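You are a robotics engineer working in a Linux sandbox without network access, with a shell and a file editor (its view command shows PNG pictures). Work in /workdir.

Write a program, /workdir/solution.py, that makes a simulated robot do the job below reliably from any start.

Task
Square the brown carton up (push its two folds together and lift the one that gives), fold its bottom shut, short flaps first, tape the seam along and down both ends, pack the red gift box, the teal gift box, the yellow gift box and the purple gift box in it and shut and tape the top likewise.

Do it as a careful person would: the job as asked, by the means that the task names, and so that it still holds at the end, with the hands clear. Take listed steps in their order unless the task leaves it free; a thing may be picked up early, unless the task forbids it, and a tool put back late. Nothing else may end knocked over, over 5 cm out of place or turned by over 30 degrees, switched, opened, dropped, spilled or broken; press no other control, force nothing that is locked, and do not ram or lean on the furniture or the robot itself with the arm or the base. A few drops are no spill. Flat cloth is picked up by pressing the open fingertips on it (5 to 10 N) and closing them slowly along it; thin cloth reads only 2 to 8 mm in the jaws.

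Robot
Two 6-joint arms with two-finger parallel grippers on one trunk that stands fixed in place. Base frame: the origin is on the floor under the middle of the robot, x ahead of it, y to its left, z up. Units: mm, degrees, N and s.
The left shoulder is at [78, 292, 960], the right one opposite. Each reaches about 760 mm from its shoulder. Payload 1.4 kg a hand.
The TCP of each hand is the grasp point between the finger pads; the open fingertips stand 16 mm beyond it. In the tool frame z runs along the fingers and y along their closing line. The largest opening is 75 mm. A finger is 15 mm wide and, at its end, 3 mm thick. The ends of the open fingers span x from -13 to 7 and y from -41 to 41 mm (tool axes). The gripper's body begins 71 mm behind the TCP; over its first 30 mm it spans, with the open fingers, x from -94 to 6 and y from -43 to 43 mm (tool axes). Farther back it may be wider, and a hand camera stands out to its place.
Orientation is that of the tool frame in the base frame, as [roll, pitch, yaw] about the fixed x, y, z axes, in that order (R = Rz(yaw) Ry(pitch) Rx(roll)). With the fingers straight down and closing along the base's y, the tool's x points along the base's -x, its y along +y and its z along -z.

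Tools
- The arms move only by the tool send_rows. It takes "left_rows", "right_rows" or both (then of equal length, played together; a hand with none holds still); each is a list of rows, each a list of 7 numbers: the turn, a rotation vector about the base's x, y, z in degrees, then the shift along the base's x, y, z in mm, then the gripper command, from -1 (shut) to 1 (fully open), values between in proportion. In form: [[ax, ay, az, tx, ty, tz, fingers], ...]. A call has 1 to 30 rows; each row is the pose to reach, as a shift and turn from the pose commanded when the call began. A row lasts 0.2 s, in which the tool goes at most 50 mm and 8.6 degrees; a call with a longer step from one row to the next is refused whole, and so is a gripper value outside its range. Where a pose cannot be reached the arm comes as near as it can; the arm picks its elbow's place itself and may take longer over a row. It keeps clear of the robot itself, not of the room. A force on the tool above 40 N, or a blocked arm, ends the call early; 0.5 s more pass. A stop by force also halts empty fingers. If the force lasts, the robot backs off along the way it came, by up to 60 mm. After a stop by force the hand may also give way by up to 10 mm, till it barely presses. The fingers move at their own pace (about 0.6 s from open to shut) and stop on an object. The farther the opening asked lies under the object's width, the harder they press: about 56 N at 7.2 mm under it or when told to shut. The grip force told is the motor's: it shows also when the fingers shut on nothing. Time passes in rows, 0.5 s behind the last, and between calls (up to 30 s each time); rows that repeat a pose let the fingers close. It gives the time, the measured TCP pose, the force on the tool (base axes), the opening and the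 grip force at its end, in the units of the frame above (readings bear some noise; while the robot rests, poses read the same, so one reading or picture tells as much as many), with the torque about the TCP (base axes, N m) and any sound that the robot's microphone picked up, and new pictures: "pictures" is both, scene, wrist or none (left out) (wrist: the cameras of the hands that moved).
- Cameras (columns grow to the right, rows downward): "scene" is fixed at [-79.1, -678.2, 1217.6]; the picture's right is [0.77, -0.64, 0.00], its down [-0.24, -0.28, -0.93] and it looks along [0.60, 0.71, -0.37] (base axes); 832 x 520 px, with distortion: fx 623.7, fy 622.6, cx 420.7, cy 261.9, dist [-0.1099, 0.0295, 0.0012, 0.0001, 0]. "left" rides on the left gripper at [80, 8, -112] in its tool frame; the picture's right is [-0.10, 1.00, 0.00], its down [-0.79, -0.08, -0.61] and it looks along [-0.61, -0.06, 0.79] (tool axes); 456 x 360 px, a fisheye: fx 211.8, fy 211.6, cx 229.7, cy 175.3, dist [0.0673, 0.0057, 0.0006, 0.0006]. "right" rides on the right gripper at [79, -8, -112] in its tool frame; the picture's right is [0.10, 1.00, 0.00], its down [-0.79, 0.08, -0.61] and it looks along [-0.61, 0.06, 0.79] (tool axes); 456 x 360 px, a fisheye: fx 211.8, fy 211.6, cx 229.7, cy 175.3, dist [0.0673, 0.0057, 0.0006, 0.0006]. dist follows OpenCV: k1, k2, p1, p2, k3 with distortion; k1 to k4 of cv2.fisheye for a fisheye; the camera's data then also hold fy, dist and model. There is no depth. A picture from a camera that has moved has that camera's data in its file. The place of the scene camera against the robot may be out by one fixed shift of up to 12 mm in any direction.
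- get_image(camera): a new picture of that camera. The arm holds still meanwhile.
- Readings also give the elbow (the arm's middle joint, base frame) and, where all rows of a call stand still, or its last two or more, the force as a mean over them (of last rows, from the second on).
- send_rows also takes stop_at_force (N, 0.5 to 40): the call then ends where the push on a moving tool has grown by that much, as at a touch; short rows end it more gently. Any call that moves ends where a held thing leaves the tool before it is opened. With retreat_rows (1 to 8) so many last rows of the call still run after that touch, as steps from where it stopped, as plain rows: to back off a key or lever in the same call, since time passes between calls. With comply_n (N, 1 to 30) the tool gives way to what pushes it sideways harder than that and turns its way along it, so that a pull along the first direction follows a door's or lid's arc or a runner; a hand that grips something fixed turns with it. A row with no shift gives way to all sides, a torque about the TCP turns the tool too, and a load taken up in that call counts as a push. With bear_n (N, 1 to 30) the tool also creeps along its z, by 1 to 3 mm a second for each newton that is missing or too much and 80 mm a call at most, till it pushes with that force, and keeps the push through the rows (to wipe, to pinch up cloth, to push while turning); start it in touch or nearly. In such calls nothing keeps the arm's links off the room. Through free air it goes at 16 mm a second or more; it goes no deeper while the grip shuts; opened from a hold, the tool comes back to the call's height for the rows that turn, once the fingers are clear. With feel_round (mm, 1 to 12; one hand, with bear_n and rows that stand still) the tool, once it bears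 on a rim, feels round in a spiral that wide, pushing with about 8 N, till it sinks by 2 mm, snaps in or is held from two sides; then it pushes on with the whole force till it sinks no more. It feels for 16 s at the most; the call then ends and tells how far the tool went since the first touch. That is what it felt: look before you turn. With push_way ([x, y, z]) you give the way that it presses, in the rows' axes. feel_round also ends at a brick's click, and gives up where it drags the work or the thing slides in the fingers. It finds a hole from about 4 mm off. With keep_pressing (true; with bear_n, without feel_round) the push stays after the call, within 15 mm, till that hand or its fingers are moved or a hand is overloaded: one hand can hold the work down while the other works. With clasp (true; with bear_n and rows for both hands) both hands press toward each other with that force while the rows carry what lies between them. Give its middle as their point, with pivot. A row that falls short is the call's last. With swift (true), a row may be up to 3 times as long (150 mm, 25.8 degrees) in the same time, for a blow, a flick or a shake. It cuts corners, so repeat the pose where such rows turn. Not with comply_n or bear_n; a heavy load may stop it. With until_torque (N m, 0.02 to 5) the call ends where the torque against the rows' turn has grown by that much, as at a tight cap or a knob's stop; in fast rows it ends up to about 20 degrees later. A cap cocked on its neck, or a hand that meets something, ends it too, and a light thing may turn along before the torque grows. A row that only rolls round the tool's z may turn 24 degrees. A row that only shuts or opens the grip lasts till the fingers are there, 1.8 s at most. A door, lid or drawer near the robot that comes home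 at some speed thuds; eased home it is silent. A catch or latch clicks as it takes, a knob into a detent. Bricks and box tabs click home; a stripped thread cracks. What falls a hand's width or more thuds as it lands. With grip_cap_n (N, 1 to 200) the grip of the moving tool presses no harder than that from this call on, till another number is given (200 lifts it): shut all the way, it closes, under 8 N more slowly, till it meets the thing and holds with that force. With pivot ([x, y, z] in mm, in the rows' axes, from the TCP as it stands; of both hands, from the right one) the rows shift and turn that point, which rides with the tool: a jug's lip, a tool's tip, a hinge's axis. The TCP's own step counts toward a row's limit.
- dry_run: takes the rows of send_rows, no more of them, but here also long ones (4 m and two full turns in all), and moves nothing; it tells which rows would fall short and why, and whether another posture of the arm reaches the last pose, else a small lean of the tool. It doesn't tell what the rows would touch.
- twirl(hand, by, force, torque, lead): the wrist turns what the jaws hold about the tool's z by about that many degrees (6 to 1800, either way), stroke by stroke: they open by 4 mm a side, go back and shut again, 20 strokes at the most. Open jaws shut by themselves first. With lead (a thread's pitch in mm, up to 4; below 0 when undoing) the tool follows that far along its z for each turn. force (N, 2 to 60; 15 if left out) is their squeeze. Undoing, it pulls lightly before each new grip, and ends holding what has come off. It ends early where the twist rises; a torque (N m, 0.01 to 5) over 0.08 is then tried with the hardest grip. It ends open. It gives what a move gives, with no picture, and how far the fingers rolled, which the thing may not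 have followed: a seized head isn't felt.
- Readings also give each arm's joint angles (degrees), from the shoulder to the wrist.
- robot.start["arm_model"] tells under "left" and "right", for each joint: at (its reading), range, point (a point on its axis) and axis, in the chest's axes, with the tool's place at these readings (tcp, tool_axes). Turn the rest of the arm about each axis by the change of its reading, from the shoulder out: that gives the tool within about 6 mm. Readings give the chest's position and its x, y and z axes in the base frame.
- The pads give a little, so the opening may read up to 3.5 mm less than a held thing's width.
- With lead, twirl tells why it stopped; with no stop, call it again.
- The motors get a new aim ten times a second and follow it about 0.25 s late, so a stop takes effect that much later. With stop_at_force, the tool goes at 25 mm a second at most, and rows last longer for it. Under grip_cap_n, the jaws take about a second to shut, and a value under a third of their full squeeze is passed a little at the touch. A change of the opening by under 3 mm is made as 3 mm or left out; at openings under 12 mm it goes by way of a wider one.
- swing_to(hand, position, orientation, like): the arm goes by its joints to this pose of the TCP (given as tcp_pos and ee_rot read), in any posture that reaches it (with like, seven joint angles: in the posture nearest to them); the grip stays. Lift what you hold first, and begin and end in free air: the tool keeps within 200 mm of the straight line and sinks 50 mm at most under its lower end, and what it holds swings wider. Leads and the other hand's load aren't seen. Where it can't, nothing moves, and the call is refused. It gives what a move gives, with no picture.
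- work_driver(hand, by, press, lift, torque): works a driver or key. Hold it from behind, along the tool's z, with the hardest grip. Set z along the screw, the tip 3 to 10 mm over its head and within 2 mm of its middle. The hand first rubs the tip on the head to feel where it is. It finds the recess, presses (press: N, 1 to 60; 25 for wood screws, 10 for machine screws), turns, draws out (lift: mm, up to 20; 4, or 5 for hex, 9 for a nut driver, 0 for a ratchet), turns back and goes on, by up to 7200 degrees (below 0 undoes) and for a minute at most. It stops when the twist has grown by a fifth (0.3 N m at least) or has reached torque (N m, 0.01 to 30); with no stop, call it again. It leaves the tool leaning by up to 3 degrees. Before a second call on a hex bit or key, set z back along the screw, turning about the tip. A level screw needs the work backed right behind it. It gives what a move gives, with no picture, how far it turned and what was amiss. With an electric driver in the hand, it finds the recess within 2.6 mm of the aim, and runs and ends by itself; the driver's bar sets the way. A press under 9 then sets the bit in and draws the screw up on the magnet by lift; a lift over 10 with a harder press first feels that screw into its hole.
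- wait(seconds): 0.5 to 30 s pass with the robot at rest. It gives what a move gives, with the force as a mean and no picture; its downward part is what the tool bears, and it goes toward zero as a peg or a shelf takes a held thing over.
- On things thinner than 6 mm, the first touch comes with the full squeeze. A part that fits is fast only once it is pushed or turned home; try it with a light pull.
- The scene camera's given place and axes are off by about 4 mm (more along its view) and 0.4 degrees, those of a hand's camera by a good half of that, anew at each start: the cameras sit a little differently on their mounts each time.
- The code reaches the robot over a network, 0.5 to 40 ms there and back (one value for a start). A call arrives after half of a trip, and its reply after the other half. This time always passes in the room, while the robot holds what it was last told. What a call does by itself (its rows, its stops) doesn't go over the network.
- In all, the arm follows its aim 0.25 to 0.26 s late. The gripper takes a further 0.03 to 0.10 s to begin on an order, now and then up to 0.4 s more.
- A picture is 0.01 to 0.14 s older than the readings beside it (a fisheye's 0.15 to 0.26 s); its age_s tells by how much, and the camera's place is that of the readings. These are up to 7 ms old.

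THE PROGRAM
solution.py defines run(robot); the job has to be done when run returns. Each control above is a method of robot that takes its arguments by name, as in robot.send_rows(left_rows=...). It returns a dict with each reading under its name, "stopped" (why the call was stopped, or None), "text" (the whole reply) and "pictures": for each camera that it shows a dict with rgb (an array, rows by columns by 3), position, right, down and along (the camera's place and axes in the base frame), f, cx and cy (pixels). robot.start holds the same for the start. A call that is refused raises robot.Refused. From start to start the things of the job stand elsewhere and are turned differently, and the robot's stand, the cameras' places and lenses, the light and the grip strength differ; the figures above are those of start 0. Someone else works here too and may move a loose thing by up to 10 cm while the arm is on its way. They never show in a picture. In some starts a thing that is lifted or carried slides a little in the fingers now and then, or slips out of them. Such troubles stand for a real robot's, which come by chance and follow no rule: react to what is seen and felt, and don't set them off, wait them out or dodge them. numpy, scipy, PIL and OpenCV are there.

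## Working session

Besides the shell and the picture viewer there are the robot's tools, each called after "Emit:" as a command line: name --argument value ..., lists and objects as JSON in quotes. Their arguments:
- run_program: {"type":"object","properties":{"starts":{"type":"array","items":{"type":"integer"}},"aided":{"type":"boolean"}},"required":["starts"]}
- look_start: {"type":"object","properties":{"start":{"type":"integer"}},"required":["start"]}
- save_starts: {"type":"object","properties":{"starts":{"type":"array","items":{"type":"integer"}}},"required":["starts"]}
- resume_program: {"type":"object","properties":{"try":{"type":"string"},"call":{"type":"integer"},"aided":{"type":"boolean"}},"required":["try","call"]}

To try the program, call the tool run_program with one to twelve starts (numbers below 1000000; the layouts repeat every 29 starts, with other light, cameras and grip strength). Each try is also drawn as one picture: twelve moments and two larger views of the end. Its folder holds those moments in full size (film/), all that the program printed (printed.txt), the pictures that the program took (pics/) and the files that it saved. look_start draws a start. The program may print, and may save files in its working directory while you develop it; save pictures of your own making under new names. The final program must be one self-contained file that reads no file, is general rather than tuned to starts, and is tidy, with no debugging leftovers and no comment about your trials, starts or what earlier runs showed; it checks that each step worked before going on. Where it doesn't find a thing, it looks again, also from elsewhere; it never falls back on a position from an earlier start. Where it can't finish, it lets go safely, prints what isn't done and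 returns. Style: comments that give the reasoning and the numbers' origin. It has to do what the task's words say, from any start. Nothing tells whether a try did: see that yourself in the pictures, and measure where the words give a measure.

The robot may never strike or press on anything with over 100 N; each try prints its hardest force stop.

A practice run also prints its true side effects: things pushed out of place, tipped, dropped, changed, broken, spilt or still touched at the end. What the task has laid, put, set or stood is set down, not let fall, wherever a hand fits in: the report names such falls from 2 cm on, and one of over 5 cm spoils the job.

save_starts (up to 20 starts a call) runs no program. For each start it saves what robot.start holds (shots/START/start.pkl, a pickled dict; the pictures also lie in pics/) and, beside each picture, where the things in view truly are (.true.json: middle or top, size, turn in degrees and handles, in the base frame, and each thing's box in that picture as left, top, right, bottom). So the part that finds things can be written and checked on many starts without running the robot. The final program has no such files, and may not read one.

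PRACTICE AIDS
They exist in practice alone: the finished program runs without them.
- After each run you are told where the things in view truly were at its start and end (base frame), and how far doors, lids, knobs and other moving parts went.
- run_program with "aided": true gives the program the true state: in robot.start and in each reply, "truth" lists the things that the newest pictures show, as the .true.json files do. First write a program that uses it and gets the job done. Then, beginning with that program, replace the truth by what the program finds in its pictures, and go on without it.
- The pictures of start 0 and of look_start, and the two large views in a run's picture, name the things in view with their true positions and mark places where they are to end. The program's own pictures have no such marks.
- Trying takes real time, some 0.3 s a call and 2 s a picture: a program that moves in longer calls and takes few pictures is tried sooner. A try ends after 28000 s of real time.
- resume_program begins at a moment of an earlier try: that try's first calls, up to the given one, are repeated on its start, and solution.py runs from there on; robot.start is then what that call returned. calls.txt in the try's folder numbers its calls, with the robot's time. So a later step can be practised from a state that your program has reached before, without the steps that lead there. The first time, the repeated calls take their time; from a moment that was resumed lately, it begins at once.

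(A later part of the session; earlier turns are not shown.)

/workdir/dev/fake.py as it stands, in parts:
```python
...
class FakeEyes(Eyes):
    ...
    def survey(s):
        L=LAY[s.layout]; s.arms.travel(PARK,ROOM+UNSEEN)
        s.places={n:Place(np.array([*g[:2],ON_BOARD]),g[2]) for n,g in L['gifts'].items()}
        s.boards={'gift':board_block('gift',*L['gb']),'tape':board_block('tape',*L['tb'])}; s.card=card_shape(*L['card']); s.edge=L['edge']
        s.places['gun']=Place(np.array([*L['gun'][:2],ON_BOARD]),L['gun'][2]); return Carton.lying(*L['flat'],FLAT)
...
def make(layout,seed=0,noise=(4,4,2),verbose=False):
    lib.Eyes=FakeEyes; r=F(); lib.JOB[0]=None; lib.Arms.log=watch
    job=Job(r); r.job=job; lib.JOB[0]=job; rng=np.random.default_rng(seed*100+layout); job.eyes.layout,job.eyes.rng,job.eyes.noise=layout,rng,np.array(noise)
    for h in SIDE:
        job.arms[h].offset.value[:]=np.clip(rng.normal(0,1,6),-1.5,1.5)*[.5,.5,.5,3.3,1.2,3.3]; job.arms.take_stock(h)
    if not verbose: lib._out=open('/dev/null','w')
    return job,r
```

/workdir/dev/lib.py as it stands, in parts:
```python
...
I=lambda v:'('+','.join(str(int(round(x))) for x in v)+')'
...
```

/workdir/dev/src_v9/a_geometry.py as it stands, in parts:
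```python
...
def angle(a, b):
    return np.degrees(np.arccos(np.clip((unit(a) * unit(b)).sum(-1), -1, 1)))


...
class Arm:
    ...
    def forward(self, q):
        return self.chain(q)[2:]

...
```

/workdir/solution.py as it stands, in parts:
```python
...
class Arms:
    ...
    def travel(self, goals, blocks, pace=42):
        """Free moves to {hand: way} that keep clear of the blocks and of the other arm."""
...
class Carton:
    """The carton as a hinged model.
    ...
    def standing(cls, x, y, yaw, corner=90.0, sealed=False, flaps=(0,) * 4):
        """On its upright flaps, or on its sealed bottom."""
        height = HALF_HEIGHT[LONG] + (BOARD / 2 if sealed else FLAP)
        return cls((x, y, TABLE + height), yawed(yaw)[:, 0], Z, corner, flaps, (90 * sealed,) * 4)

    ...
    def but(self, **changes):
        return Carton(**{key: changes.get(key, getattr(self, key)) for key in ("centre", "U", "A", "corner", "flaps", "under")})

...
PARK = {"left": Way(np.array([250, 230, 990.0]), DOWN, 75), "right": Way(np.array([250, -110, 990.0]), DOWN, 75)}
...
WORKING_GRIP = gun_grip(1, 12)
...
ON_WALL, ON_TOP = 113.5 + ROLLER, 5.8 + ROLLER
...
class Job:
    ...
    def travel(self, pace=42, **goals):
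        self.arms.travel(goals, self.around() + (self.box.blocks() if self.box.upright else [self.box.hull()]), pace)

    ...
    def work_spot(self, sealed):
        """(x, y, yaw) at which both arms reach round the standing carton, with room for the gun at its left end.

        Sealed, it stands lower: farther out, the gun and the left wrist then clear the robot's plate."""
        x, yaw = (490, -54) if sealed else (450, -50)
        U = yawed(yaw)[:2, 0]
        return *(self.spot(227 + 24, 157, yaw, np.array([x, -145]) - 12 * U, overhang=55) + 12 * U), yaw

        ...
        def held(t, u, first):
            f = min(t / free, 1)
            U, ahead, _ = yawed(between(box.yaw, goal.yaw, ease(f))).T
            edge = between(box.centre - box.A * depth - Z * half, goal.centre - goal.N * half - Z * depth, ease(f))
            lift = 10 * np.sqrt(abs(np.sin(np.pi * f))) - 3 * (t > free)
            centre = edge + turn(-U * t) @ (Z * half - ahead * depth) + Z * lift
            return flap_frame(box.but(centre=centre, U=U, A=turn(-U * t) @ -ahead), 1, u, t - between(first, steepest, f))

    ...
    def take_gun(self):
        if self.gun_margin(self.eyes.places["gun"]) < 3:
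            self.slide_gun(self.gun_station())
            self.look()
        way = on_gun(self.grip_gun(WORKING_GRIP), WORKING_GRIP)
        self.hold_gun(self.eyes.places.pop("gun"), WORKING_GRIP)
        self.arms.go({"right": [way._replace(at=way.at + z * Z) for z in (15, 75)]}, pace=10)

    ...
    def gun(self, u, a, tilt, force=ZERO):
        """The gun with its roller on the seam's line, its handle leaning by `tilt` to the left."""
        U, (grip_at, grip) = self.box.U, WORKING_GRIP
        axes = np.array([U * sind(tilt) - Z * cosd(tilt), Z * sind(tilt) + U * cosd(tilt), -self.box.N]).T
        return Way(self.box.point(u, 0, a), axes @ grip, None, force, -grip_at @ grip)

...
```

View /workdir/dev/z.png

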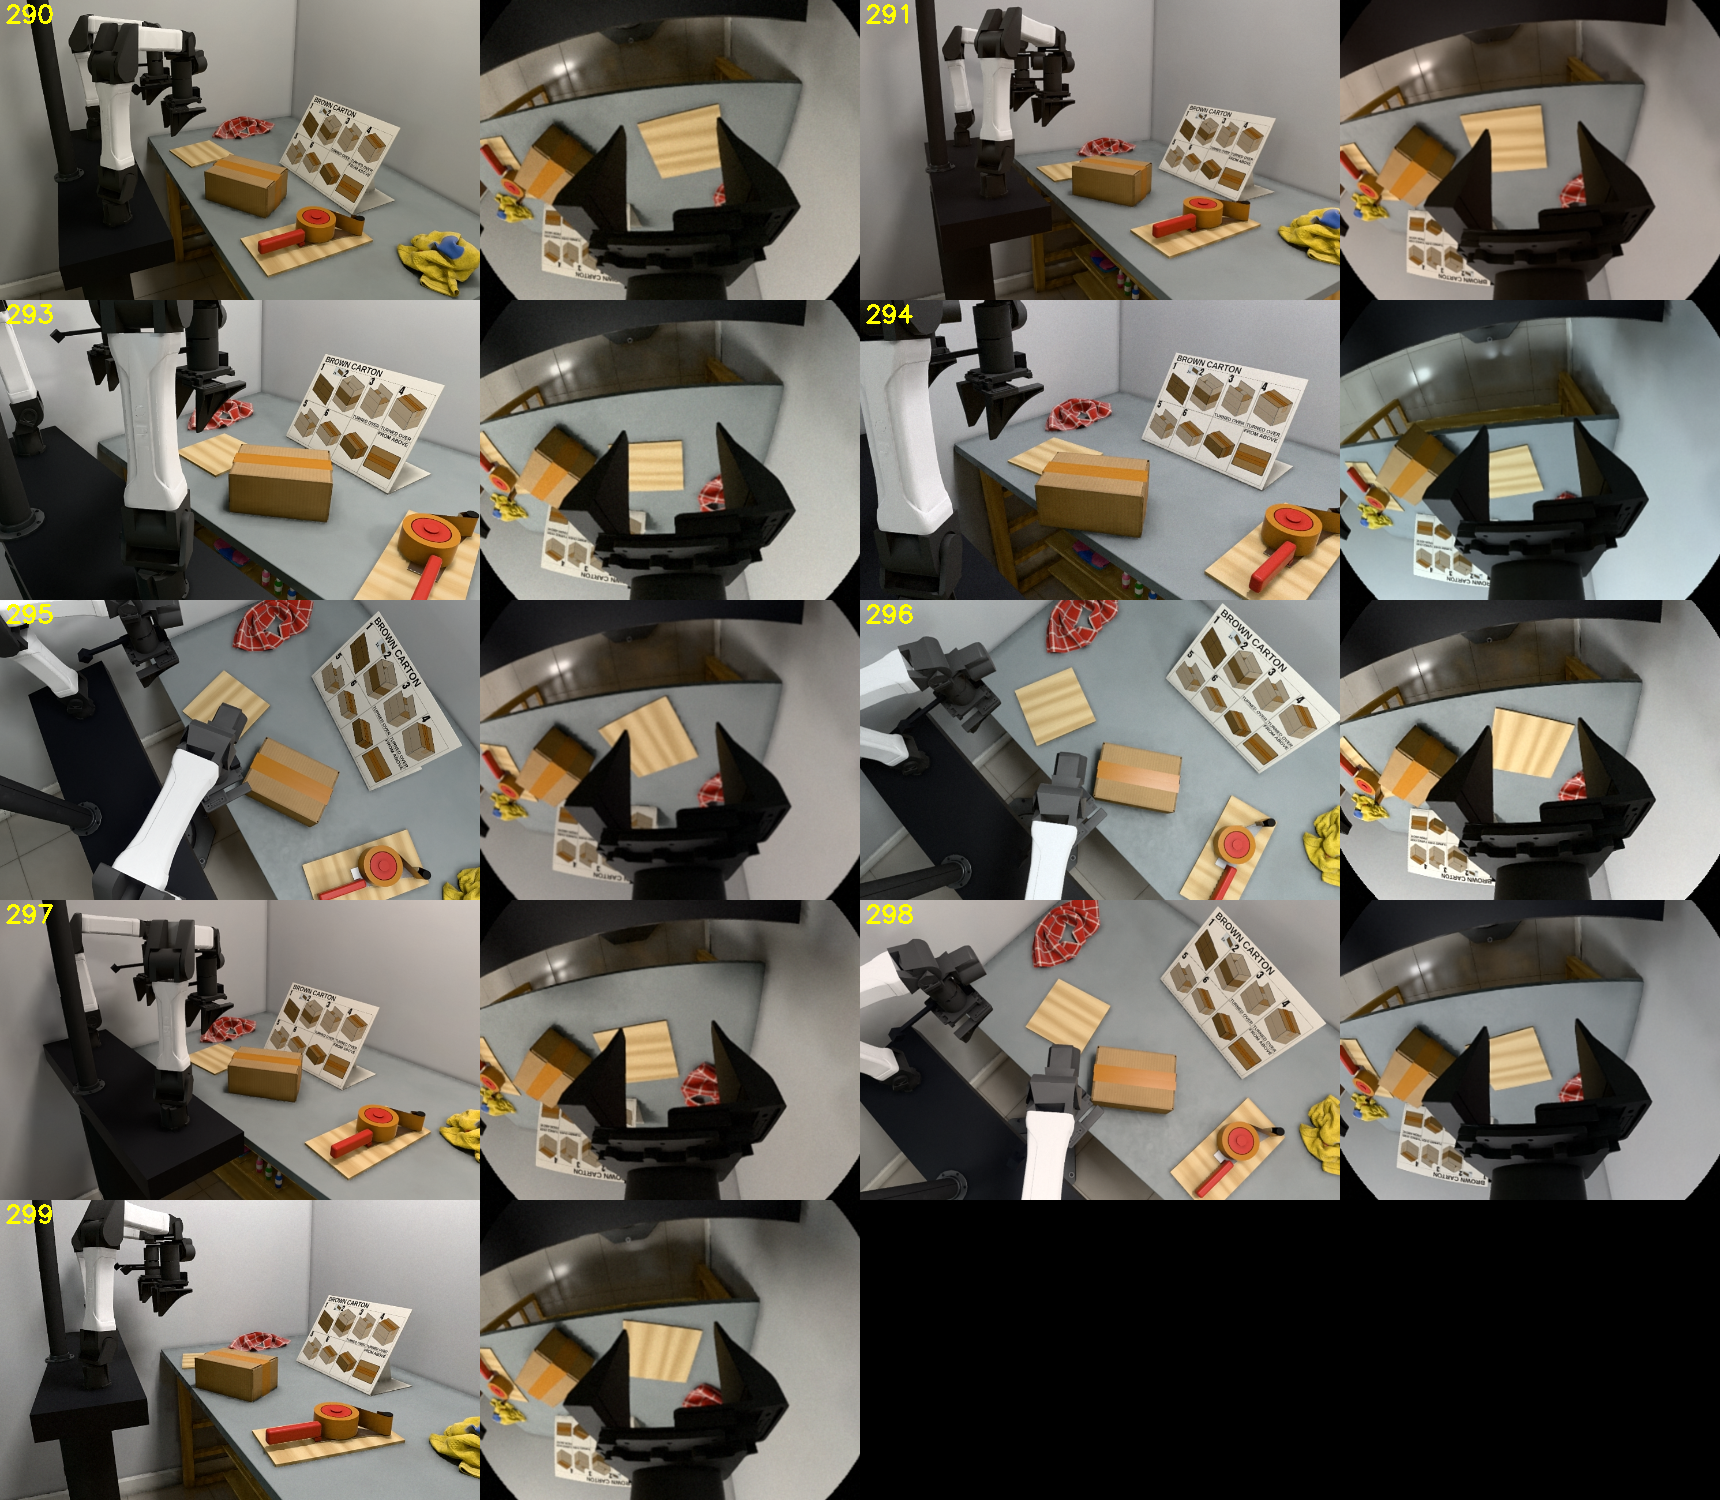

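```bash
cd /workdir; cat dev/harness.py; cat dev/exp.py; cat dev/build.py; cat dev/fake.py | head -80
```

```text
# ================================================================ DEV HARNESS
import pickle,sys
np.set_printoptions(precision=1,suppress=True,linewidth=220)
_out=None; CALL=[0]; JOB=[None]
I=lambda v:'('+','.join(str(int(round(x))) for x in v)+')'
def _f(a):
    if isinstance(a,(float,np.floating)): return f'{a:.1f}'
    if isinstance(a,(tuple,list)) and not hasattr(a,'_fields'): return '['+' '.join(x if isinstance(x,str) else f'{x:.2f}'.rstrip('0').rstrip('.') if isinstance(x,float) else _f(x) for x in a)+']'
    return str(a)
def note(*a):
    global _out
    if _out is None: _out=open('say.txt','w')
    print(*map(_f,a),file=_out,flush=True)
TRUTH={}; LAST=[]
def _truth(r):
    for t in r.get('truth',[]): TRUTH[t['name']]=dict(t,call=CALL[0])
def lagtxt(s,h):
    (p,R),(q,S)=TOLD[h].forward(s.sent[h]),TOLD[h].forward(s.reading(h)); a=norm(rotvec(R@S.T))
    return f' L{norm(p-q):.0f}/{a:.0f}' if a>11 or norm(p-q)>60 else ''
def _log(s):
    CALL[0]+=1; r=s.reply; b=JOB[0].box if JOB[0] else None; _truth(r)
    if not hasattr(s,'_last'): s._last={}
    out=[]
    for h in SIDE:
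        w=s.way[h]
        if s._last.get(h) is w and norm(s._last[h+'p']-s.at(h))<2: continue
        s._last[h]=w; s._last[h+'p']=s.at(h); L=(lambda v:v@b.axes) if b else (lambda v:v)
        out.append(f"{h[0]}{I(b.local(s.at(h)) if b else s.at(h))} e{I(L(s.at(h)-w.at))} F{I(L(s.push(h)))} o{s.width(h):.0f}"+lagtxt(s,h))
    note(CALL[0],f"{r['clock']:.0f}s",*out,r['stopped'] or '',r.get('heard',''))
Arms.log=_log
def state(r):
    T={t['name']:t for t in r.get('truth',[])}; out=[]
    for n,t in T.items():
        if 'now' in t and (abs(t['now'])>1.5) and not any(k in n for k in('back wall','left wall')): out.append(''.join(w[0] for w in n.split()[2:]).upper()+f"={t['now']:.0f}")
    if 'brown carton left wall' in T and 'brown carton right wall' in T:
        a,b=[np.array(T[f'brown carton {s} wall']['centre']) for s in('left','right')]; out.append(I((a+b)/2)+f'y{heading(b-a):.0f}')
    if 'brown carton' in T: out.append(f"t{T['brown carton']['tilt']}")
    b=JOB[0].box if JOB[0] else None
    for n,t in T.items():
        if 'gift box' in n and b is not None and abs(b.local(np.array(t['centre']))[:2]/[115,80]).max()<1: out.append(n[0]+I(b.local(np.array(t['centre'])))+f"{wrap(t['yaw']-b.yaw,90):.0f}/{t['tilt']:.0f}")
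    note('     ',*sorted(out))
class Spy:
    "counts calls and notes the truth"
    def __init__(s,r): s.r=r; s.start=r.start; s.Refused=r.Refused; _truth(r.start)
    def __getattr__(s,k): return getattr(s.r,k)
    def get_image(s,camera): r=s.r.get_image(camera=camera); CALL[0]+=1; _truth(r); s.last=r; return r
PEEK=[False]
def _peek(s,*cams):
    if FAKE or not PEEK[0]: return
    for c in cams or ('scene',): r=s.robot.get_image(camera=c)
    state(r)
Eyes.peek=_peek
def taken(e,name,picture,joints):
    if FAKE or not SAVE[0]: return
    pickle.dump((name,picture,joints,(lambda b:b[b[:,2]<ALOFT])(np.vstack([e.arms.body(h) for h in SIDE]))+[0,0,0,3],dict(TRUTH),enc(JOB[0].box),enc({k:v for k,v in e.__dict__.items() if k not in('robot','arms','cameras','views')})),open(f'take{CALL[0]}.pkl','wb'))
SAVE=[True]
def seen(e,best,views):
    b=best[1]; draw(f'look{CALL[0]}.png',3,1.2,things=[e.carton_thing(b,(0,)*8)] if b else None); T={n[13:]:t for n,t in TRUTH.items() if n.startswith('brown carton') and t['call']>CALL[0]-3}
    note('LOOK',round(100*best[0]),b and np.array(b.pose()),b and ('up' if b.upright else 'lying'))
    if b and 'left wall' in T and 'right wall' in T:
        p,q=[np.array(T[f'{k} wall']['centre']) for k in('left','right')]; note('   err',b.centre-(p+q)/2,wrap(b.yaw-heading(q-p),180),'corner',T['right wall']['now'],*[''.join(w[0] for w in n.split()).upper()+f"={t['now']:.0f}" for n,t in T.items() if 'flap' in n and abs(t['now'])>1.5])
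def enc(v):
    if isinstance(v,Arm): return ('@arm',v.hand)
    if hasattr(v,'_fields'): return ('@',type(v).__name__,[enc(x) for x in v])
    if type(v) is tuple: return ('@t',[enc(x) for x in v])
    if isinstance(v,dict): return {k:enc(x) for k,x in v.items()}
    if isinstance(v,list): return [enc(x) for x in v]
    if type(v).__module__==enc.__module__ and hasattr(v,'__dict__'): return ('@',type(v).__name__,enc(v.__dict__))
    return v
def dec(v,arms=None):
    if isinstance(v,tuple) and v and isinstance(v[0],str) and v[0]=='@t': return tuple(dec(x,arms) for x in v[1])
    if isinstance(v,tuple) and v and isinstance(v[0],str) and v[0]=='@arm': return arms[v[1]]
    if isinstance(v,tuple) and v and isinstance(v[0],str) and v[0]=='@':
        c=globals()[v[1]]
        if isinstance(v[2],list): return c(*[dec(x,arms) for x in v[2]])
        o=c.__new__(c); o.__dict__.update(dec(v[2],arms))
        if c is Block: o.__init__(o.centre,o.axes,2*o.half)
        return o
    if isinstance(v,dict): return {k:dec(x,arms) for k,x in v.items()}
    if isinstance(v,list): return [dec(x,arms) for x in v]
    return v
def _key(r): return np.array([r['clock'],*r['right_tcp_pos'],*r['left_tcp_pos']])
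def keep(job,tag=''):
    if FAKE: return
    job.arms.wait(.5); note('=== KEPT',tag,'at call',CALL[0])
    a={k:v for k,v in job.arms.__dict__.items() if k not in('robot','reply','_last','model')}; e={k:v for k,v in job.eyes.__dict__.items() if k not in('robot','arms','views')}
    j={k:v for k,v in job.__dict__.items() if k not in('arms','eyes')}; m={h:(job.arms[h].offset.value,job.arms[h].mounting.value) for h in SIDE}
    for f in ('/workdir/dev/st/'+'_'.join(map(str,_key(job.arms.reply))),'state.pkl'): pickle.dump((enc(a),enc(e),enc(j),CALL[0],TRUTH,m),open(f,'wb'))
def load_state(job,f):
    a,e,j,CALL[0],T,m=pickle.load(open(f,'rb')); job.arms.__dict__.update(dec(a)); job.eyes.__dict__.update(dec(e,job.arms)); job.__dict__.update(dec(j)); TRUTH.update(T); JOB[0]=job
    for h in SIDE: job.arms[h].offset.value[:],job.arms[h].mounting.value[:]=m[h]
def begin(robot):
    "a Job, at the start or at a kept moment"
    spy=Spy(robot)
    if robot.start['clock']<1: JOB[0]=Job(spy); return JOB[0]
    spy.start=dict(robot.start,pictures=pickle.load(open('/workdir/shots/0/start.pkl','rb'))['pictures']); job=Job(spy)
    me=_key(job.arms.reply); d,f=min((abs(np.array(f.split('_'),float)-me).max(),f) for f in os.listdir('/workdir/dev/st'))
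    assert d<2,'no state'
    load_state(job,'/workdir/dev/st/'+f); return job
FAKE=False
def why(arm,stops,R,point,opening,cost):
    note('why',arm.hand,float(cost),R.T[[0,2]].round(2).tolist())
    for k,s in enumerate(stops):
        q,m=arm.inverse(s.at-s.turn@R@point,s.turn@R); b=arm.body(q,opening); c=[clearance(b[TIPS:],[x]) for x in s.blocks]+[60]
        note('  ',k,I(s.at),I(q),f'm{m:.0f}',f'c{min(c):.0f}@{np.argmin(c)}',f'n{clearance(b[FINGERS:],s.near):.0f}')
WHY=[False]

def draw(name='/workdir/dev/z.png',cols=4,k=1,V=None,things=None):
    if FAKE: return
    V,things,edges=V or LAST[0],things or LAST[1],LAST[2]; ims=[]
    for v in V:
        im=cv2.resize(np.clip(v.image*165*(.6+.4*v.usable[...,None]),0,255).astype(np.uint8),None,fx=k,fy=k,interpolation=cv2.INTER_CUBIC)
        for t in things:
            b=t.blocks(); i,l,_,_=outline(v,b,[x for u in things if u is not t for x in u.blocks()])
            if len(i):
                for u in v.project(placed(b,i,l)): cv2.circle(im,tuple(((u+.5)*k-.5).round().astype(int)),1,(255,0,255),-1)
        for e in edges:
            if e.view is v:
                for u in e.found: cv2.circle(im,tuple(((u+.5)*k-.5).round().astype(int)),1,(0,255,0),-1)
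        ims.append(cv2.resize(im,(int(456*k),int(360*k)),interpolation=cv2.INTER_AREA))
    while len(ims)%cols: ims.append(ims[0]*0)
    cv2.imwrite(name.replace('.png','.jpg') if name[0]!='/' else name,np.vstack([np.hstack(ims[j:j+cols]) for j in range(0,len(ims),cols)])[...,::-1])
def top_view(V,z=TABLE,s=2.,what=None):
    x,y=np.meshgrid(np.arange(950,200,-s),np.arange(480,-800,-s),indexing='ij'); P=np.stack([x,y,0*x+z],-1); A=[]
    for v in V:
        uv=v.project(P); im=sample(v.image if what is None else v.colour(what),uv).reshape(x.shape+(-1,)); im[sample(v.usable,uv)<.5]=np.nan; A.append(im)
    return np.nan_to_num(np.nanmedian(A,0))

def flat_truth(T):
    C={n[13:]:np.array(t['centre'],float) for n,t in T.items() if n.startswith('brown carton ') and 'centre' in t and 'inside' not in n}
    f=Carton.lying(0,0,0,FLAT).panels(); key={'left':(SHORT,-1),'right':(SHORT,1),'back':(LONG,1),'front':(LONG,-1)}
    A=[];B=[]
    for n,c in C.items():
        w=n.split(); A.append(f[(0 if w[1]=='wall' else 1 if w[1]=='bottom' else -1,*key[w[0]])].centre); B.append(c)
    A,B=np.array(A),np.array(B); return least_squares(lambda p:((A@yawed(p[2]).T+[p[0],p[1],0])-B)[:,:2].ravel(),[450,-100,-80]).x
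def report(eyes,views,flat,things):
    for h in SIDE: note(h,eyes.arms[h].offset.value,eyes.arms[h].mounting.value,eyes.cameras[h].error.value)
    note('scene',eyes.cameras['scene'].error.value,'edge',eyes.edge,'strays',[int(norm(v.stray.value*[7,7,7,1,1,1])) for v in views])
    note('fits',int(100*flat.fit),{n:int(100*t.fit) for n,t in things.items()},'card',things['card'].pose.value)
    if 'brown carton' in TRUTH:
        out=['flat',flat.pose.value-flat_truth(TRUTH)]
        for n,t in things.items():
            T=TRUTH.get({'gun':'red tape gun','gift':'gift board','tape':'tape board'}.get(n,n+' gift box'))
            if T: p=T['centre']+(n=='gun')*yawed(T['yaw'])@[36.5,7.5,0]; out+=[n,np.r_[t.pose.value[:2]-p[:2],wrap(t.pose.value[2]-T['yaw'],90)]]
        note(*out)


SHORTS={'open the':'open','stand it on its end':'stand','square':'square','move it':'back',"fold the bottom's s":'short',"fold the bottom's f":'long',"fold the bottom's n":'long2','tape the b':'tape','tip':'tip','stand it on its b':'up',
 'pack the r':'pack0','pack the t':'pack1','pack the y':'pack2','pack the p':'pack3',"fold the top's s":'top',"fold the top's f":'topfar',"fold the top's n":'toplong','tape the t':'tape2','put the':'home'}
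def plan(job,catch=False):
    def survey(): job.box=job.eyes.survey()
    if job.box is None: yield 'survey',survey
    tries=Counter()
    while steps:=job.to_do():
        what,how=steps[0]; n=next(v for k,v in SHORTS.items() if what.startswith(k)); 
        if n=='open' and job.box.corner>4.5: n='open2'
        tries[n]+=1
        def f():
            if tries[n]>(5 if catch else 3): raise Trouble('too many tries')
            if catch: return job.attempt(how)
            job.maybe=[]; how(); job.look()
        yield n,f


def missed(h,d,slack):
    if FAKE: return
    f=sys._getframe(2)
    if f.f_code.co_name=='settle': f=f.f_back
    open('miss.txt','a').write(f"{f.f_code.co_name}+{f.f_lineno-f.f_code.co_firstlineno} {h} {slack} {d:.1f}\n")


def guard(s,tracks,first):
    if FAKE: return
    n=len(next(iter(tracks.values()))[first:first+30]); B=[TOLD[h].balls(tracks[h][first:first+30,:6] if h in tracks else np.tile(s.sent[h],(n,1)),s.width(h)) for h in SIDE]
    g=gap(*B).min(); f=sys._getframe(2)
    while f.f_code.co_name in('go','settle','travel','approach'): f=f.f_back
    if g<30: note('guard',f.f_code.co_name,round(g))
STOP={'top':'tape2'}
def run(robot):
    job=begin(robot); PEEK[0]=True; SAVE[0]=True; first=None
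    try:
        for n,f in plan(job,True):
            first=first or n; note('==',n); f(); keep(job,n)
            if n==STOP.get(first): break
        else: note('DONE')
    except Trouble as t: note('GIVE UP',t); job.eyes.peek('scene','right','left')
"build.py [final|dev] : concatenates src/*.py (and dev/harness.py + dev/exp.py) into solution.py"
import sys,glob,re
mode=sys.argv[1] if len(sys.argv)>1 else 'dev'
src='\n\n'.join(open(f).read() for f in sorted(glob.glob('/workdir/src/[a-z]_*.py')))
if mode=='final':
    src='\n'.join(l for l in src.split('\n') if not l.rstrip().endswith('# DEV'))
    open('/workdir/solution.py','w').write(src)
else:
    open('/workdir/dev/lib.py','w').write("import os\nos.environ['OMP_NUM_THREADS']=os.environ['OPENBLAS_NUM_THREADS']='1'\n"+src+'\n\n'+open('/workdir/dev/harness.py').read())
    open('/workdir/solution.py','w').write(open('/workdir/dev/lib.py').read()+'\n\n'+open('/workdir/dev/exp.py').read())
"kinematic stand-in for the robot and the eyes: checks reach and clearances without the simulator"
import sys,os,pickle,time; sys.path.insert(0,'/workdir/dev')
import lib; from lib import *
lib.FAKE=True; lib._out=sys.stdout
LAY=pickle.load(open('/workdir/dev/layouts.pkl','rb'))
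START=pickle.load(open('/workdir/shots/0/start.pkl','rb'))
class F:
    class Refused(Exception): pass
    def __init__(s):
        s.start=START; s.r=dict(s.start); s.r['stopped']=None; s.t=0; s.job=None; s.low={}; s.calls=0
        s.p={h:(np.array(s.start[h+'_tcp_pos']),Rotation.from_euler('xyz',s.start[h+'_ee_rot'],degrees=True).as_matrix()) for h in SIDE}
    def mark(s,k,v): s.low[k]=min(s.low.get(k,99),round(float(v)))
    def send_rows(s,left_rows=None,right_rows=None,**k):
        r=dict(s.r); s.t+=.2*len(left_rows or right_rows)+.5; r['clock']=s.t; s.calls+=1
        assert not(left_rows and right_rows) or len(left_rows)==len(right_rows)
        for h,rows in (('left',left_rows),('right',right_rows)):
            if rows:
                last=s.p[h]
                for w in rows:
                    p,R=s.p[h][0]+w[3:6],turn(w[:3])@s.p[h][1]
                    if norm(p-last[0])>50 or norm(rotvec(R@last[1].T))>8.6: print('ROW LONG',h,norm(p-last[0]),norm(rotvec(R@last[1].T)))
                    last=p,R
                s.p[h]=(p,R); r[h+'_opening']=max((w[6]+1)*37.5,s.gripped(h))
        a=s.job.arms
        for h in SIDE:   # pretend that the world pushes back exactly
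            w=a.way[h]; q=TOLD[h].inverse(*s.p[h])[0]; q0,m=a.solve(h,w); lag=np.degrees(a.torque(h,q0,w.point,w.force)/STIFFNESS)
            tw=np.radians(lag)@a[h].jacobian(q0,ZERO); lag/=max(1,norm(tw[:3])*1000/MAX_LAG[0],np.degrees(norm(tw[3:]))/MAX_LAG[1]); p,R=TOLD[h].forward(q-lag)
            r[h+'_tcp_pos']=list(p); r[h+'_ee_rot']=list(Rotation.from_matrix(R).as_euler('xyz',degrees=True))
            if (left_rows,right_rows)[h=='right']: s.mark('m'+h[0],m); s.mark('c'+h[0],min((a.sent[h]-LOW).min(),(HIGH-a.sent[h]).min()))
        r['heard']='rip snap'; s.r=r; return r
    def gripped(s,h):
        f=sys._getframe()
        while f:
            if f.f_code.co_name in WIDTH: s.__dict__['w'+h]=WIDTH[f.f_code.co_name]; break
            f=f.f_back
        else:
            if not s.job.arms.held[h].width: s.__dict__['w'+h]=0
        return s.__dict__.get('w'+h,0)
    def wait(s,seconds): s.t+=seconds; s.r=dict(s.r,clock=s.t); return s.r
    def swing_to(s,**k): return s.r
WIDTH={'roll_in':3.5,'stand_up':3.5,'pull_square':3.5,'pick':52,'grip_gun':22}
def watch(a):
    job=lib.JOB[0]; r=a.robot
    if not job or job.box is None: return
    B={h:a.body(h) for h in SIDE}; r.mark('gap',gap(B['left'],B['right']))
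    for h,b in B.items():
        c=[clearance(b[FINGERS:],[k]) for k in job.around()]; r.mark('o'+h[0]+(str(np.argmin(c)) if min(c)<2 else ''),min(c))
        r.mark('b'+h[0],clearance(np.delete(b,np.s_[:FINGERS],0)[:23],job.box.blocks())) if job.box.upright else 0
class FakeEyes(Eyes):
    def __init__(s,robot,arms): s.robot,s.arms=robot,arms; s.places,s.boards,s.card,s.edge,s.missing={},{},[],None,set()
    def survey(s):
        L=LAY[s.layout]; s.arms.travel(PARK,ROOM+UNSEEN)
        s.places={n:Place(np.array([*g[:2],ON_BOARD]),g[2]) for n,g in L['gifts'].items()}
        s.boards={'gift':board_block('gift',*L['gb']),'tape':board_block('tape',*L['tb'])}; s.card=card_shape(*L['card']); s.edge=L['edge']
        s.places['gun']=Place(np.array([*L['gun'][:2],ON_BOARD]),L['gun'][2]); return Carton.lying(*L['flat'],FLAT)
    def look(s,g):
        b=g[0]; p=np.array(b.pose()); p[:3]+=s.rng.normal(0,1,3)*s.noise; return b.posed(*p)
    def sight(s,*a,**k): pass
    def close_look(s,h,name,box): return s.places[name]
    def gun_in_hand(s,grip): return grip
    def band_offset(s,*a): return 0
    def slot_is_empty(s,*a): return False
    def seam_is_bare(s,*a): return 0
    def take(s,*a): pass
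    def peek(s,*a): pass
def make(layout,seed=0,noise=(4,4,2),verbose=False):
    lib.Eyes=FakeEyes; r=F(); lib.JOB[0]=None; lib.Arms.log=watch
    job=Job(r); r.job=job; lib.JOB[0]=job; rng=np.random.default_rng(seed*100+layout); job.eyes.layout,job.eyes.rng,job.eyes.noise=layout,rng,np.array(noise)
    for h in SIDE:
        job.arms[h].offset.value[:]=np.clip(rng.normal(0,1,6),-1.5,1.5)*[.5,.5,.5,3.3,1.2,3.3]; job.arms.take_stock(h)
    if not verbose: lib._out=open('/dev/null','w')
    return job,r
```

```bash
cd /workdir && sed -n 95,140p src/c_things.py; grep -n "def \|^class " src/a_geometry.py src/d_vision.py | cut -c1-150
```

```text
    def hull(self, over=6):
        """One block from the table up to this height over the hinges; if it lies, round all of it."""
        top, section = self.point(0, 0, over), (227 + 150 * abs(cosd(self.corner)), 150 * sind(self.corner) + 7)
        if self.upright:
            return Block((*top[:2], (top[2] + TABLE) / 2), self.axes, (*section, top[2] - TABLE))
        return Block(self.centre, self.axes, (*section, 2 * (HALF_HEIGHT[LONG] + FLAP)))


GIFTS = ("red", "teal", "yellow", "purple")
GIFT = np.array([54, 54, 76.0])
ON_BOARD = TABLE + 8

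# Where a gift or the gun is: the middle of its foot, its yaw, and 90 for a gift that lies on its side.
Place = namedtuple("Place", "foot yaw tipped", defaults=(0,))


def gift_pose(gift, up=0):
    """The middle of its bottom, and its axes."""
    axes = yawed(gift.yaw) @ about(1, gift.tipped)
    return gift.foot + Z * (GIFT[0 if gift.tipped else 2] / 2 + up) - axes[:, 2] * GIFT[2] / 2, axes


def gift_blocks(gift, size=GIFT):
    bottom, axes = gift_pose(gift)
    return [Block(bottom + axes[:, 2] * GIFT[2] / 2, axes, size)]


# The tape gun in its own frame: the origin is the roller's middle, x runs from the handle to the
# nose, y from the roller's side to the roll's. It lies with z up.
ROLL = np.array([-104.5, 57.5, 0])  # middle of the roll of tape, whose radius is 55
ROLLER = 12.5  # radius
GUN_CENTRE, GUN_WEIGHT = np.array([-121, 50, 0.0]), 4.4
GUN_BALLS = np.array([(x, 33, 0, 20) for x in (-281, -251, -221, -191)] + [(-6, 8, z, 20) for z in (-15, 15)]
                     + [(*(ROLL + 28 * yawed(a)[:, 0]), 36) for a in range(0, 360, 60)], float)


def gun_frame(gun):
    """Origin and axes of a lying gun, whose Place is that of its roll."""
    axes = yawed(gun.yaw)
    return gun.foot + Z * 29 - axes @ ROLL, axes


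def gun_blocks(gun):
    origin, axes = gun_frame(gun)
    return ([Block(origin + axes @ [-232, 33, 0], axes, (126, 22, 36)), Block(origin + axes @ [-16, 10, 0], axes, (60, 50, 58))]
            + [Block(origin + axes @ ROLL, axes @ yawed(a), (102, 43, 58)) for a in (0, 45, 90, 135)])
src/a_geometry.py:30:class Trouble(Exception):
src/a_geometry.py:34:def sind(a):
src/a_geometry.py:38:def cosd(a):
src/a_geometry.py:42:def norm(v):
src/a_geometry.py:46:def unit(v):
src/a_geometry.py:51:def wrap(a, period=360):
src/a_geometry.py:55:def angle(a, b):
src/a_geometry.py:59:def heading(v):
src/a_geometry.py:63:def turn(rotvec):
src/a_geometry.py:67:def rotvec(R):
src/a_geometry.py:71:def about(axis, a):
src/a_geometry.py:81:def yawed(a):
src/a_geometry.py:85:def frame(z, x):
src/a_geometry.py:92:def between(a, b, f):
src/a_geometry.py:96:def ease(f):
src/a_geometry.py:101:def shortfall(value, want):
src/a_geometry.py:105:def apart(p, yaw, q, other_yaw):
src/a_geometry.py:110:class Guess:
src/a_geometry.py:113:    def __init__(self, value, spread):
src/a_geometry.py:117:class Block:
src/a_geometry.py:120:    def __init__(self, centre, axes, size):
src/a_geometry.py:124:    def distance(self, columns):
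src/a_geometry.py:151:def hand_balls(h, opening):
src/a_geometry.py:170:def clearance(balls, blocks, enough=60.0):
src/a_geometry.py:180:def dots(points):
src/a_geometry.py:185:def floor_room(points, blocks):
src/a_geometry.py:190:def gap(a, b):
src/a_geometry.py:202:def spread_orientations():
src/a_geometry.py:220:class Arm:
src/a_geometry.py:223:    def __init__(self, hand, tilt=0.0):
src/a_geometry.py:228:    def shoulder(self):
src/a_geometry.py:233:    def chain(self, q):
src/a_geometry.py:244:    def forward(self, q):
src/a_geometry.py:247:    def inverse(self, p, R):
src/a_geometry.py:266:    def jacobian(self, q, point):
src/a_geometry.py:271:    def lag(self, q, point, force):
src/a_geometry.py:275:    def beyond(self, q, torque=0):
src/a_geometry.py:283:    def balls(self, q, opening=0, held=()):
src/a_geometry.py:297:    def body(self, q, opening=0, held=(), lag=0):
src/a_geometry.py:304:    def bodies(self, moments):
src/a_geometry.py:307:    def rank(self, stops, prefer, among=ORIENTATIONS, point=TIP, opening=0, want=12, other=None, keep=800):
src/a_geometry.py:327:    def choose(self, stops, prefer, **options):
src/a_geometry.py:338:def merged(rankings):
src/a_geometry.py:345:def choose_both(arms, left, right, want=28):
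src/d_vision.py:12:def within(value, low, high, soft):
src/d_vision.py:16:def sample(image, uv):
src/d_vision.py:22:def to_pixels(lens, P):
src/d_vision.py:37:def coarse_rays(lens):
src/d_vision.py:49:def told_pose(picture):
src/d_vision.py:57:class Camera:
src/d_vision.py:60:    def __init__(self, picture, arm=None, tool=(ZERO, np.eye(3))):
src/d_vision.py:66:    def guesses(self):
src/d_vision.py:70:class View:
src/d_vision.py:76:    def __init__(self, camera, picture, joints, balls):
src/d_vision.py:83:    def aim(self):
src/d_vision.py:89:    def slopes(self, guess):
src/d_vision.py:100:    def project(self, P):
src/d_vision.py:103:    def mask(self, balls):
src/d_vision.py:112:    def balance(self):
src/d_vision.py:126:    def colour(self, name, uv):
src/d_vision.py:135:    def contrast(self, name, inside, outside):
src/d_vision.py:141:def hits(origin, rays, blocks):
src/d_vision.py:152:def outline(view, blocks, others):
src/d_vision.py:180:def placed(blocks, index, local):
src/d_vision.py:188:def find_edges(view, thing, blocks, others, reach):
src/d_vision.py:212:class Thing:
src/d_vision.py:215:    def __init__(self, shape, colour, pose, spread=(15, 15, 10)):
src/d_vision.py:219:    def blocks(self):
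src/d_vision.py:222:    def found(self):
src/d_vision.py:226:def rim(view, blocks, count=60):
src/d_vision.py:233:def search(views, thing, span, turns, step):
src/d_vision.py:250:def align(view, things, doubt):
src/d_vision.py:263:def refine(views, things, free, others=(), reaches=(10, 6, 3, 3)):
src/d_vision.py:269:    def misses(e, P):
```

```bash
cd /workdir/dev && cp ../solution.py /tmp/sol_final.py && python3 build.py && cp /tmp/sol_final.py ../solution.py && sed -n 140,168p ../src/a_geometry.py && sed -n 300,362p ../src/a_geometry.py | grep -v "# DEV" && cat all.py | head -30 && cat > t40.py <<'E'
from fake import *
for L in map(int,sys.argv[1:]):
  for sealed in (False,True):
    job,r=make(L); job.box=job.eyes.survey(); job.berth=job.box=Carton.standing(*job.work_spot(sealed),90,sealed).but(flaps=(90,90,48,48))
    job.travel(**PARK); job.take_gun()
    print('L',L,'home',job.home.foot,job.home.yaw,'station',job.carried['right'][1].foot,job.carried['right'][1].yaw,'box',job.box.centre,'edge',job.eyes.edge)
    old=job.arms.play
    def play(tr,**k):
        t=tr['right']; p,R=job.arms['right'].forward(t[:,:6]); c=p+R@job.arms.held['right'].centre; G=R@WORKING_GRIP[1].T
        for i in range(0,len(t),2): print(i,I(t[i,:6]),'tcp',I(p[i]),'com',I(c[i]),'nose',G[i][:,0].round(2),'tilt',round(angle(G[i][:,2],Z)))
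        old(tr,**k)
    job.arms.play=play
    job.travel(pace=26,right=job.gun(ON_WALL+40,-20,-3))
E
python3 t40.py 2
```

```text
DOWN = np.diag([-1.0, 1, -1])
ALOFT = 2000

# The motors are springs (N m per radian: their torque over their lag). Behind the motors, unseen by
# the readings, the gears give way (degrees per N m) and have play (degrees), as the cameras show.
STIFFNESS = np.array([80, 80, 80, 10, 10, 10.0])
GIVE = np.array([0.057, 0.057, 0.057, 0.4, 0.4, 0.4])
PLAY = np.array([0, 0, 0, 0.13, 0.16, 0])


@lru_cache
def hand_balls(h, opening):
    """The hand as balls (x, y, z, radius) in the tool frame, fingertips first.

    The fingers are wedges with a hollow -x side that thicken from 3 to 25 mm; then come the
    gripper's plate, its motor, and the camera on its bracket."""
    balls = []
    for z, back, thick in ((13, -6, 3), (4, -12, 4), (-6, -19, 7), (-16, -27, 10), (-29, -37, 16), (-42, -50, 22), (-57, -78, 25)):
        r = max(thick / 2, 3)
        across = np.linspace(back, 6 - r, int((6 - r - back) / max(1.3 * r, 7)) + 1 + (z < 10))
        balls += [(x, s * (opening + thick) / 2, z, r) for x in across for s in (-1, 1)]
    balls += [(x, y, -78, 11) for x in (-84, -64, -44, -24, -4) for y in (-34, 0, 34)] + [(-82, 0, -96, 14)]
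    balls += [(-44, 0, z, 31) for z in (-108, -137, -166)]
    balls += [(5, 0, -130, 12), (30, 0, -135, 12), (55, 0, -135, 12), (86, -8 * SIDE[h], -120, 20)]
    return np.array(balls, float)


TIPS, FINGERS = 12, len(hand_balls("left", 0)) - 23  # balls of the last 25 mm, and of the whole fingers

        The second set is put ALOFT, where it can meet only the other arm's."""
        believed = TOLD[self.hand].balls(q - self.offset.value + lag, opening)
        return np.concatenate([self.balls(q, opening, held), believed + [0, 0, ALOFT, 0]], -2)

    def bodies(self, moments):
        return np.stack([self.body(m[:, :6], m[0, 12], (), m[:, 6:12]).astype(np.float32) for m in moments.swapaxes(0, 1)], 1)

    def rank(self, stops, prefer, among=ORIENTATIONS, point=TIP, opening=0, want=12, other=None, keep=800):
        """Orientations for a path, best first: liked by prefer, well in reach and clear of things."""
        cost = prefer(among)
        among, cost = among[cost < cost.min() + 200], cost[cost < cost.min() + 200]
        solved = [self.inverse(s.at - s.turn @ among @ point, s.turn @ among) for s in stops]
        margin = np.min([m for _, m in solved], 0)
        cost = cost + shortfall(margin, 16) / 15 + 5 * shortfall(margin, 7)
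        best = np.argsort(cost)[:keep]
        moments = np.stack([np.c_[q[best], self.lag(q[best], point, s.force), np.full(len(best), s.opening or opening)]
                            for s, (q, _) in zip(stops, solved)], 1)
        balls = self.bodies(moments)
        room = np.min([np.minimum(clearance(balls[:, k, TIPS:], s.blocks), clearance(balls[:, k, FINGERS:], s.near))
                       for k, s in enumerate(stops)], 0)
        if other is not None:
            room = np.minimum(room, gap(balls, other).min(1) - 12)
        cost = cost[best] + shortfall(room, want) / 8
        order = np.argsort(cost)
        return Choice(among[best][order], cost[order], np.minimum(room, margin[best] - 4)[order], moments[order], np.zeros(len(order)))

    def choose(self, stops, prefer, **options):
        """The best orientation, sought more finely, and its room."""
        rough = self.rank(stops, prefer, **options)
        fine = self.rank(stops, prefer, **dict(options, among=JITTER @ rough.R[0]))
        return fine.R[0], fine.room[0]


TOLD = {h: Arm(h) for h in SIDE}  # the arms as the robot itself reckons them


def merged(rankings):
    """One ranking from {variant of the path: its ranking}."""
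    fields = [np.concatenate(f) for f in zip(*(r._replace(variant=r.variant + v) for v, r in rankings.items()))]
    order = np.argsort(fields[1])
    return Choice(*(f[order] for f in fields))


def choose_both(arms, left, right, want=28):
    """From two rankings over paths played together, the best pair that keeps the arms apart."""
    best, tried = (np.inf,), []
    lefts = arms["left"].bodies(left.moments[left.cost < left.cost[0] + 60])
    for j, cost in enumerate(right.cost):
        count = np.searchsorted(left.cost[:len(lefts)], best[0] - cost)
        if not count or len(tried) == 25:
            break
        if all(right.variant[j] != right.variant[k] or norm(rotvec(right.R[j] @ right.R[k].T)) > 11 for k in tried):
            tried.append(j)
            apart = gap(lefts[:count], arms["right"].bodies(right.moments[[j]])[0]).min(1)
            total = left.cost[:count] + cost + shortfall(apart, want) / 8
            best = min(best, (total.min(), total.argmin(), j, apart[total.argmin()]))
    _, i, j, apart = best
    if min(left.room[i], right.room[j], apart - 12) < -3:
        raise Trouble("the two hands find no room to work together")
    return {"left": left.R[i], "right": right.R[j]}, {"left": left.variant[i], "right": right.variant[j]}
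"all.py layouts [v]: offline run of the whole plan"
import sys; sys.path.insert(0,'/workdir/dev')
from fake import *
def one(i,seed=0,verbose=False):
    job,r=make(i,seed,verbose=verbose); out=[]; t0=time.process_time()
    for name,f in plan(job):
        r.low={}
        if verbose: print('==',name)
        try: f()
        except Trouble as t: out.append(f'**{name}: {t}'); break
        bad={k:v for k,v in r.low.items() if v<{'m':1,'c':-99,'o':0,'b':0,'g':10}[k[0]] and not(k[0]=='b' and name in('short','long','top','long2','toplong')) and not(name[:3] in('tap','pac','hom') and k[2:] in('0','3','4') and v>-14)}
        if verbose: print('   ',r.low,round(r.t))
        if bad: out.append(name+':'+','.join(f'{k}{v}' for k,v in bad.items()))
    return f'{i} [{r.t:.0f}s cpu{time.process_time()-t0:.0f}] '+' '.join(out)
if __name__=='__main__':
    a=sys.argv[1]; L=range(29) if a=='all' else eval('['+a+']'); seed=int(os.environ.get('SEED',0))
    if len(sys.argv)>2: print(one(L[0],seed,True))
    else:
        from multiprocessing import Pool; from functools import partial
        with Pool(int(os.environ.get('N',2))) as p:
            for s in p.imap(partial(one,seed=seed),L): print(s,flush=True)
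L 2 home [ 553.3 -526.6  748. ] -16.357525391256832 station [ 553.3 -526.6  748. ] 31 box [ 446.4 -147.4  867.1] edge 302.0
0 (-43,55,50,68,73,103) tcp (496,-598,897) com (541,-547,910) nose [0.8 0.6 0.1] tilt 8
2 (-48,52,50,68,72,91) tcp (467,-624,922) com (505,-567,933) nose [0.7 0.7 0.1] tilt 12
4 (-53,49,50,69,71,79) tcp (435,-648,946) com (465,-586,953) nose [0.7 0.8 0.1] tilt 17
6 (-58,47,50,70,69,68) tcp (399,-669,968) com (422,-604,970) nose [0.6 0.8 0. ] tilt 22
8 (-58,44,51,67,67,58) tcp (395,-671,984) com (409,-603,980) nose [ 0.5  0.9 -0. ] tilt 28
10 (-55,42,54,61,65,52) tcp (423,-652,995) com (426,-584,984) nose [ 0.3  0.9 -0.1] tilt 35
12 (-51,40,57,56,63,45) tcp (450,-632,1007) com (442,-566,987) nose [ 0.1  1.  -0.2] tilt 42
14 (-48,37,60,50,60,38) tcp (474,-609,1019) com (458,-548,990) nose [-0.   0.9 -0.3] tilt 49
16 (-44,35,62,44,58,32) tcp (497,-585,1032) com (475,-531,994) nose [-0.1  0.9 -0.4] tilt 55
18 (-41,33,65,38,55,25) tcp (518,-559,1045) com (491,-514,998) nose [-0.2  0.8 -0.6] tilt 62
20 (-37,31,68,33,53,19) tcp (537,-530,1059) com (509,-497,1004) nose [-0.3  0.7 -0.7] tilt 68
22 (-34,28,71,27,50,12) tcp (553,-501,1073) com (527,-479,1012) nose [-0.3  0.5 -0.8] tilt 74
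24 (-30,26,74,21,48,6) tcp (567,-470,1089) com (546,-460,1023) nose [-0.2  0.4 -0.9] tilt 80
26 (-27,24,76,16,45,-1) tcp (577,-437,1105) com (565,-438,1037) nose [-0.2  0.2 -0.9] tilt 85
28 (-23,22,79,10,43,-8) tcp (585,-403,1122) com (582,-414,1053) nose [-0.1  0.1 -1. ] tilt 89
30 (-20,20,82,5,40,-12) tcp (589,-362,1130) com (594,-378,1062) nose [ 0.  0. -1.] tilt 92
32 (-16,20,85,1,36,-13) tcp (588,-317,1127) com (598,-332,1060) nose [ 0.1  0.  -1. ] tilt 94
34 (-14,20,86,-1,34,-13) tcp (585,-294,1126) com (598,-309,1059) nose [ 0.1  0.  -1. ] tilt 95
L 2 home [ 553.3 -526.6  748. ] -16.357525391256832 station [ 553.3 -526.6  748. ] 31 box [ 490.7 -147.9  792.5] edge 302.0
0 (-42,55,48,71,75,106) tcp (496,-593,898) com (543,-542,909) nose [0.8 0.5 0.1] tilt 5
2 (-45,53,45,77,77,99) tcp (468,-607,927) com (511,-553,935) nose [0.8 0.6 0. ] tilt 5
4 (-48,51,41,83,79,91) tcp (437,-617,955) com (476,-561,960) nose [ 0.8  0.7 -0. ] tilt 5
6 (-48,49,41,83,79,84) tcp (431,-615,970) com (464,-554,972) nose [ 0.7  0.7 -0. ] tilt 9
8 (-46,47,45,76,77,76) tcp (452,-603,971) com (473,-537,971) nose [ 0.5  0.8 -0. ] tilt 15
10 (-44,46,49,69,75,68) tcp (472,-589,973) com (481,-521,968) nose [ 0.4  0.9 -0.1] tilt 22
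12 (-42,44,53,62,73,59) tcp (490,-575,974) com (487,-507,963) nose [ 0.2  1.  -0.1] tilt 29
14 (-39,42,57,56,71,51) tcp (507,-560,976) com (493,-494,957) nose [ 0.1  1.  -0.2] tilt 35
16 (-37,40,61,49,68,43) tcp (523,-544,977) com (500,-484,951) nose [-0.1  0.9 -0.3] tilt 42
18 (-35,38,65,42,66,35) tcp (537,-528,980) com (508,-476,945) nose [-0.2  0.9 -0.4] tilt 48
20 (-33,37,69,35,64,27) tcp (551,-512,982) com (517,-469,939) nose [-0.3  0.8 -0.6] tilt 54
22 (-30,35,73,29,62,19) tcp (564,-495,986) com (529,-464,935) nose [-0.3  0.7 -0.7] tilt 60
24 (-28,33,77,22,60,11) tcp (576,-477,991) com (543,-458,932) nose [-0.4  0.5 -0.8] tilt 66
26 (-26,31,81,15,57,3) tcp (586,-458,996) com (558,-452,933) nose [-0.3  0.3 -0.9] tilt 72
28 (-24,30,85,8,55,-5) tcp (596,-439,1004) com (575,-445,938) nose [-0.3  0.2 -0.9] tilt 77
30 (-21,28,89,2,53,-14) tcp (604,-418,1012) com (592,-436,946) nose [-0.2  0.  -1. ] tilt 81
32 (-19,26,92,-5,51,-22) tcp (610,-397,1022) com (609,-424,959) nose [-0.  -0.1 -1. ] tilt 85
34 (-16,27,92,-11,45,-16) tcp (621,-351,1040) com (628,-372,974) nose [ 0.1 -0.1 -1. ] tilt 91
36 (-13,29,91,-17,38,-11) tcp (624,-305,1055) com (637,-320,989) nose [ 0.1  0.  -1. ] tilt 95
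```

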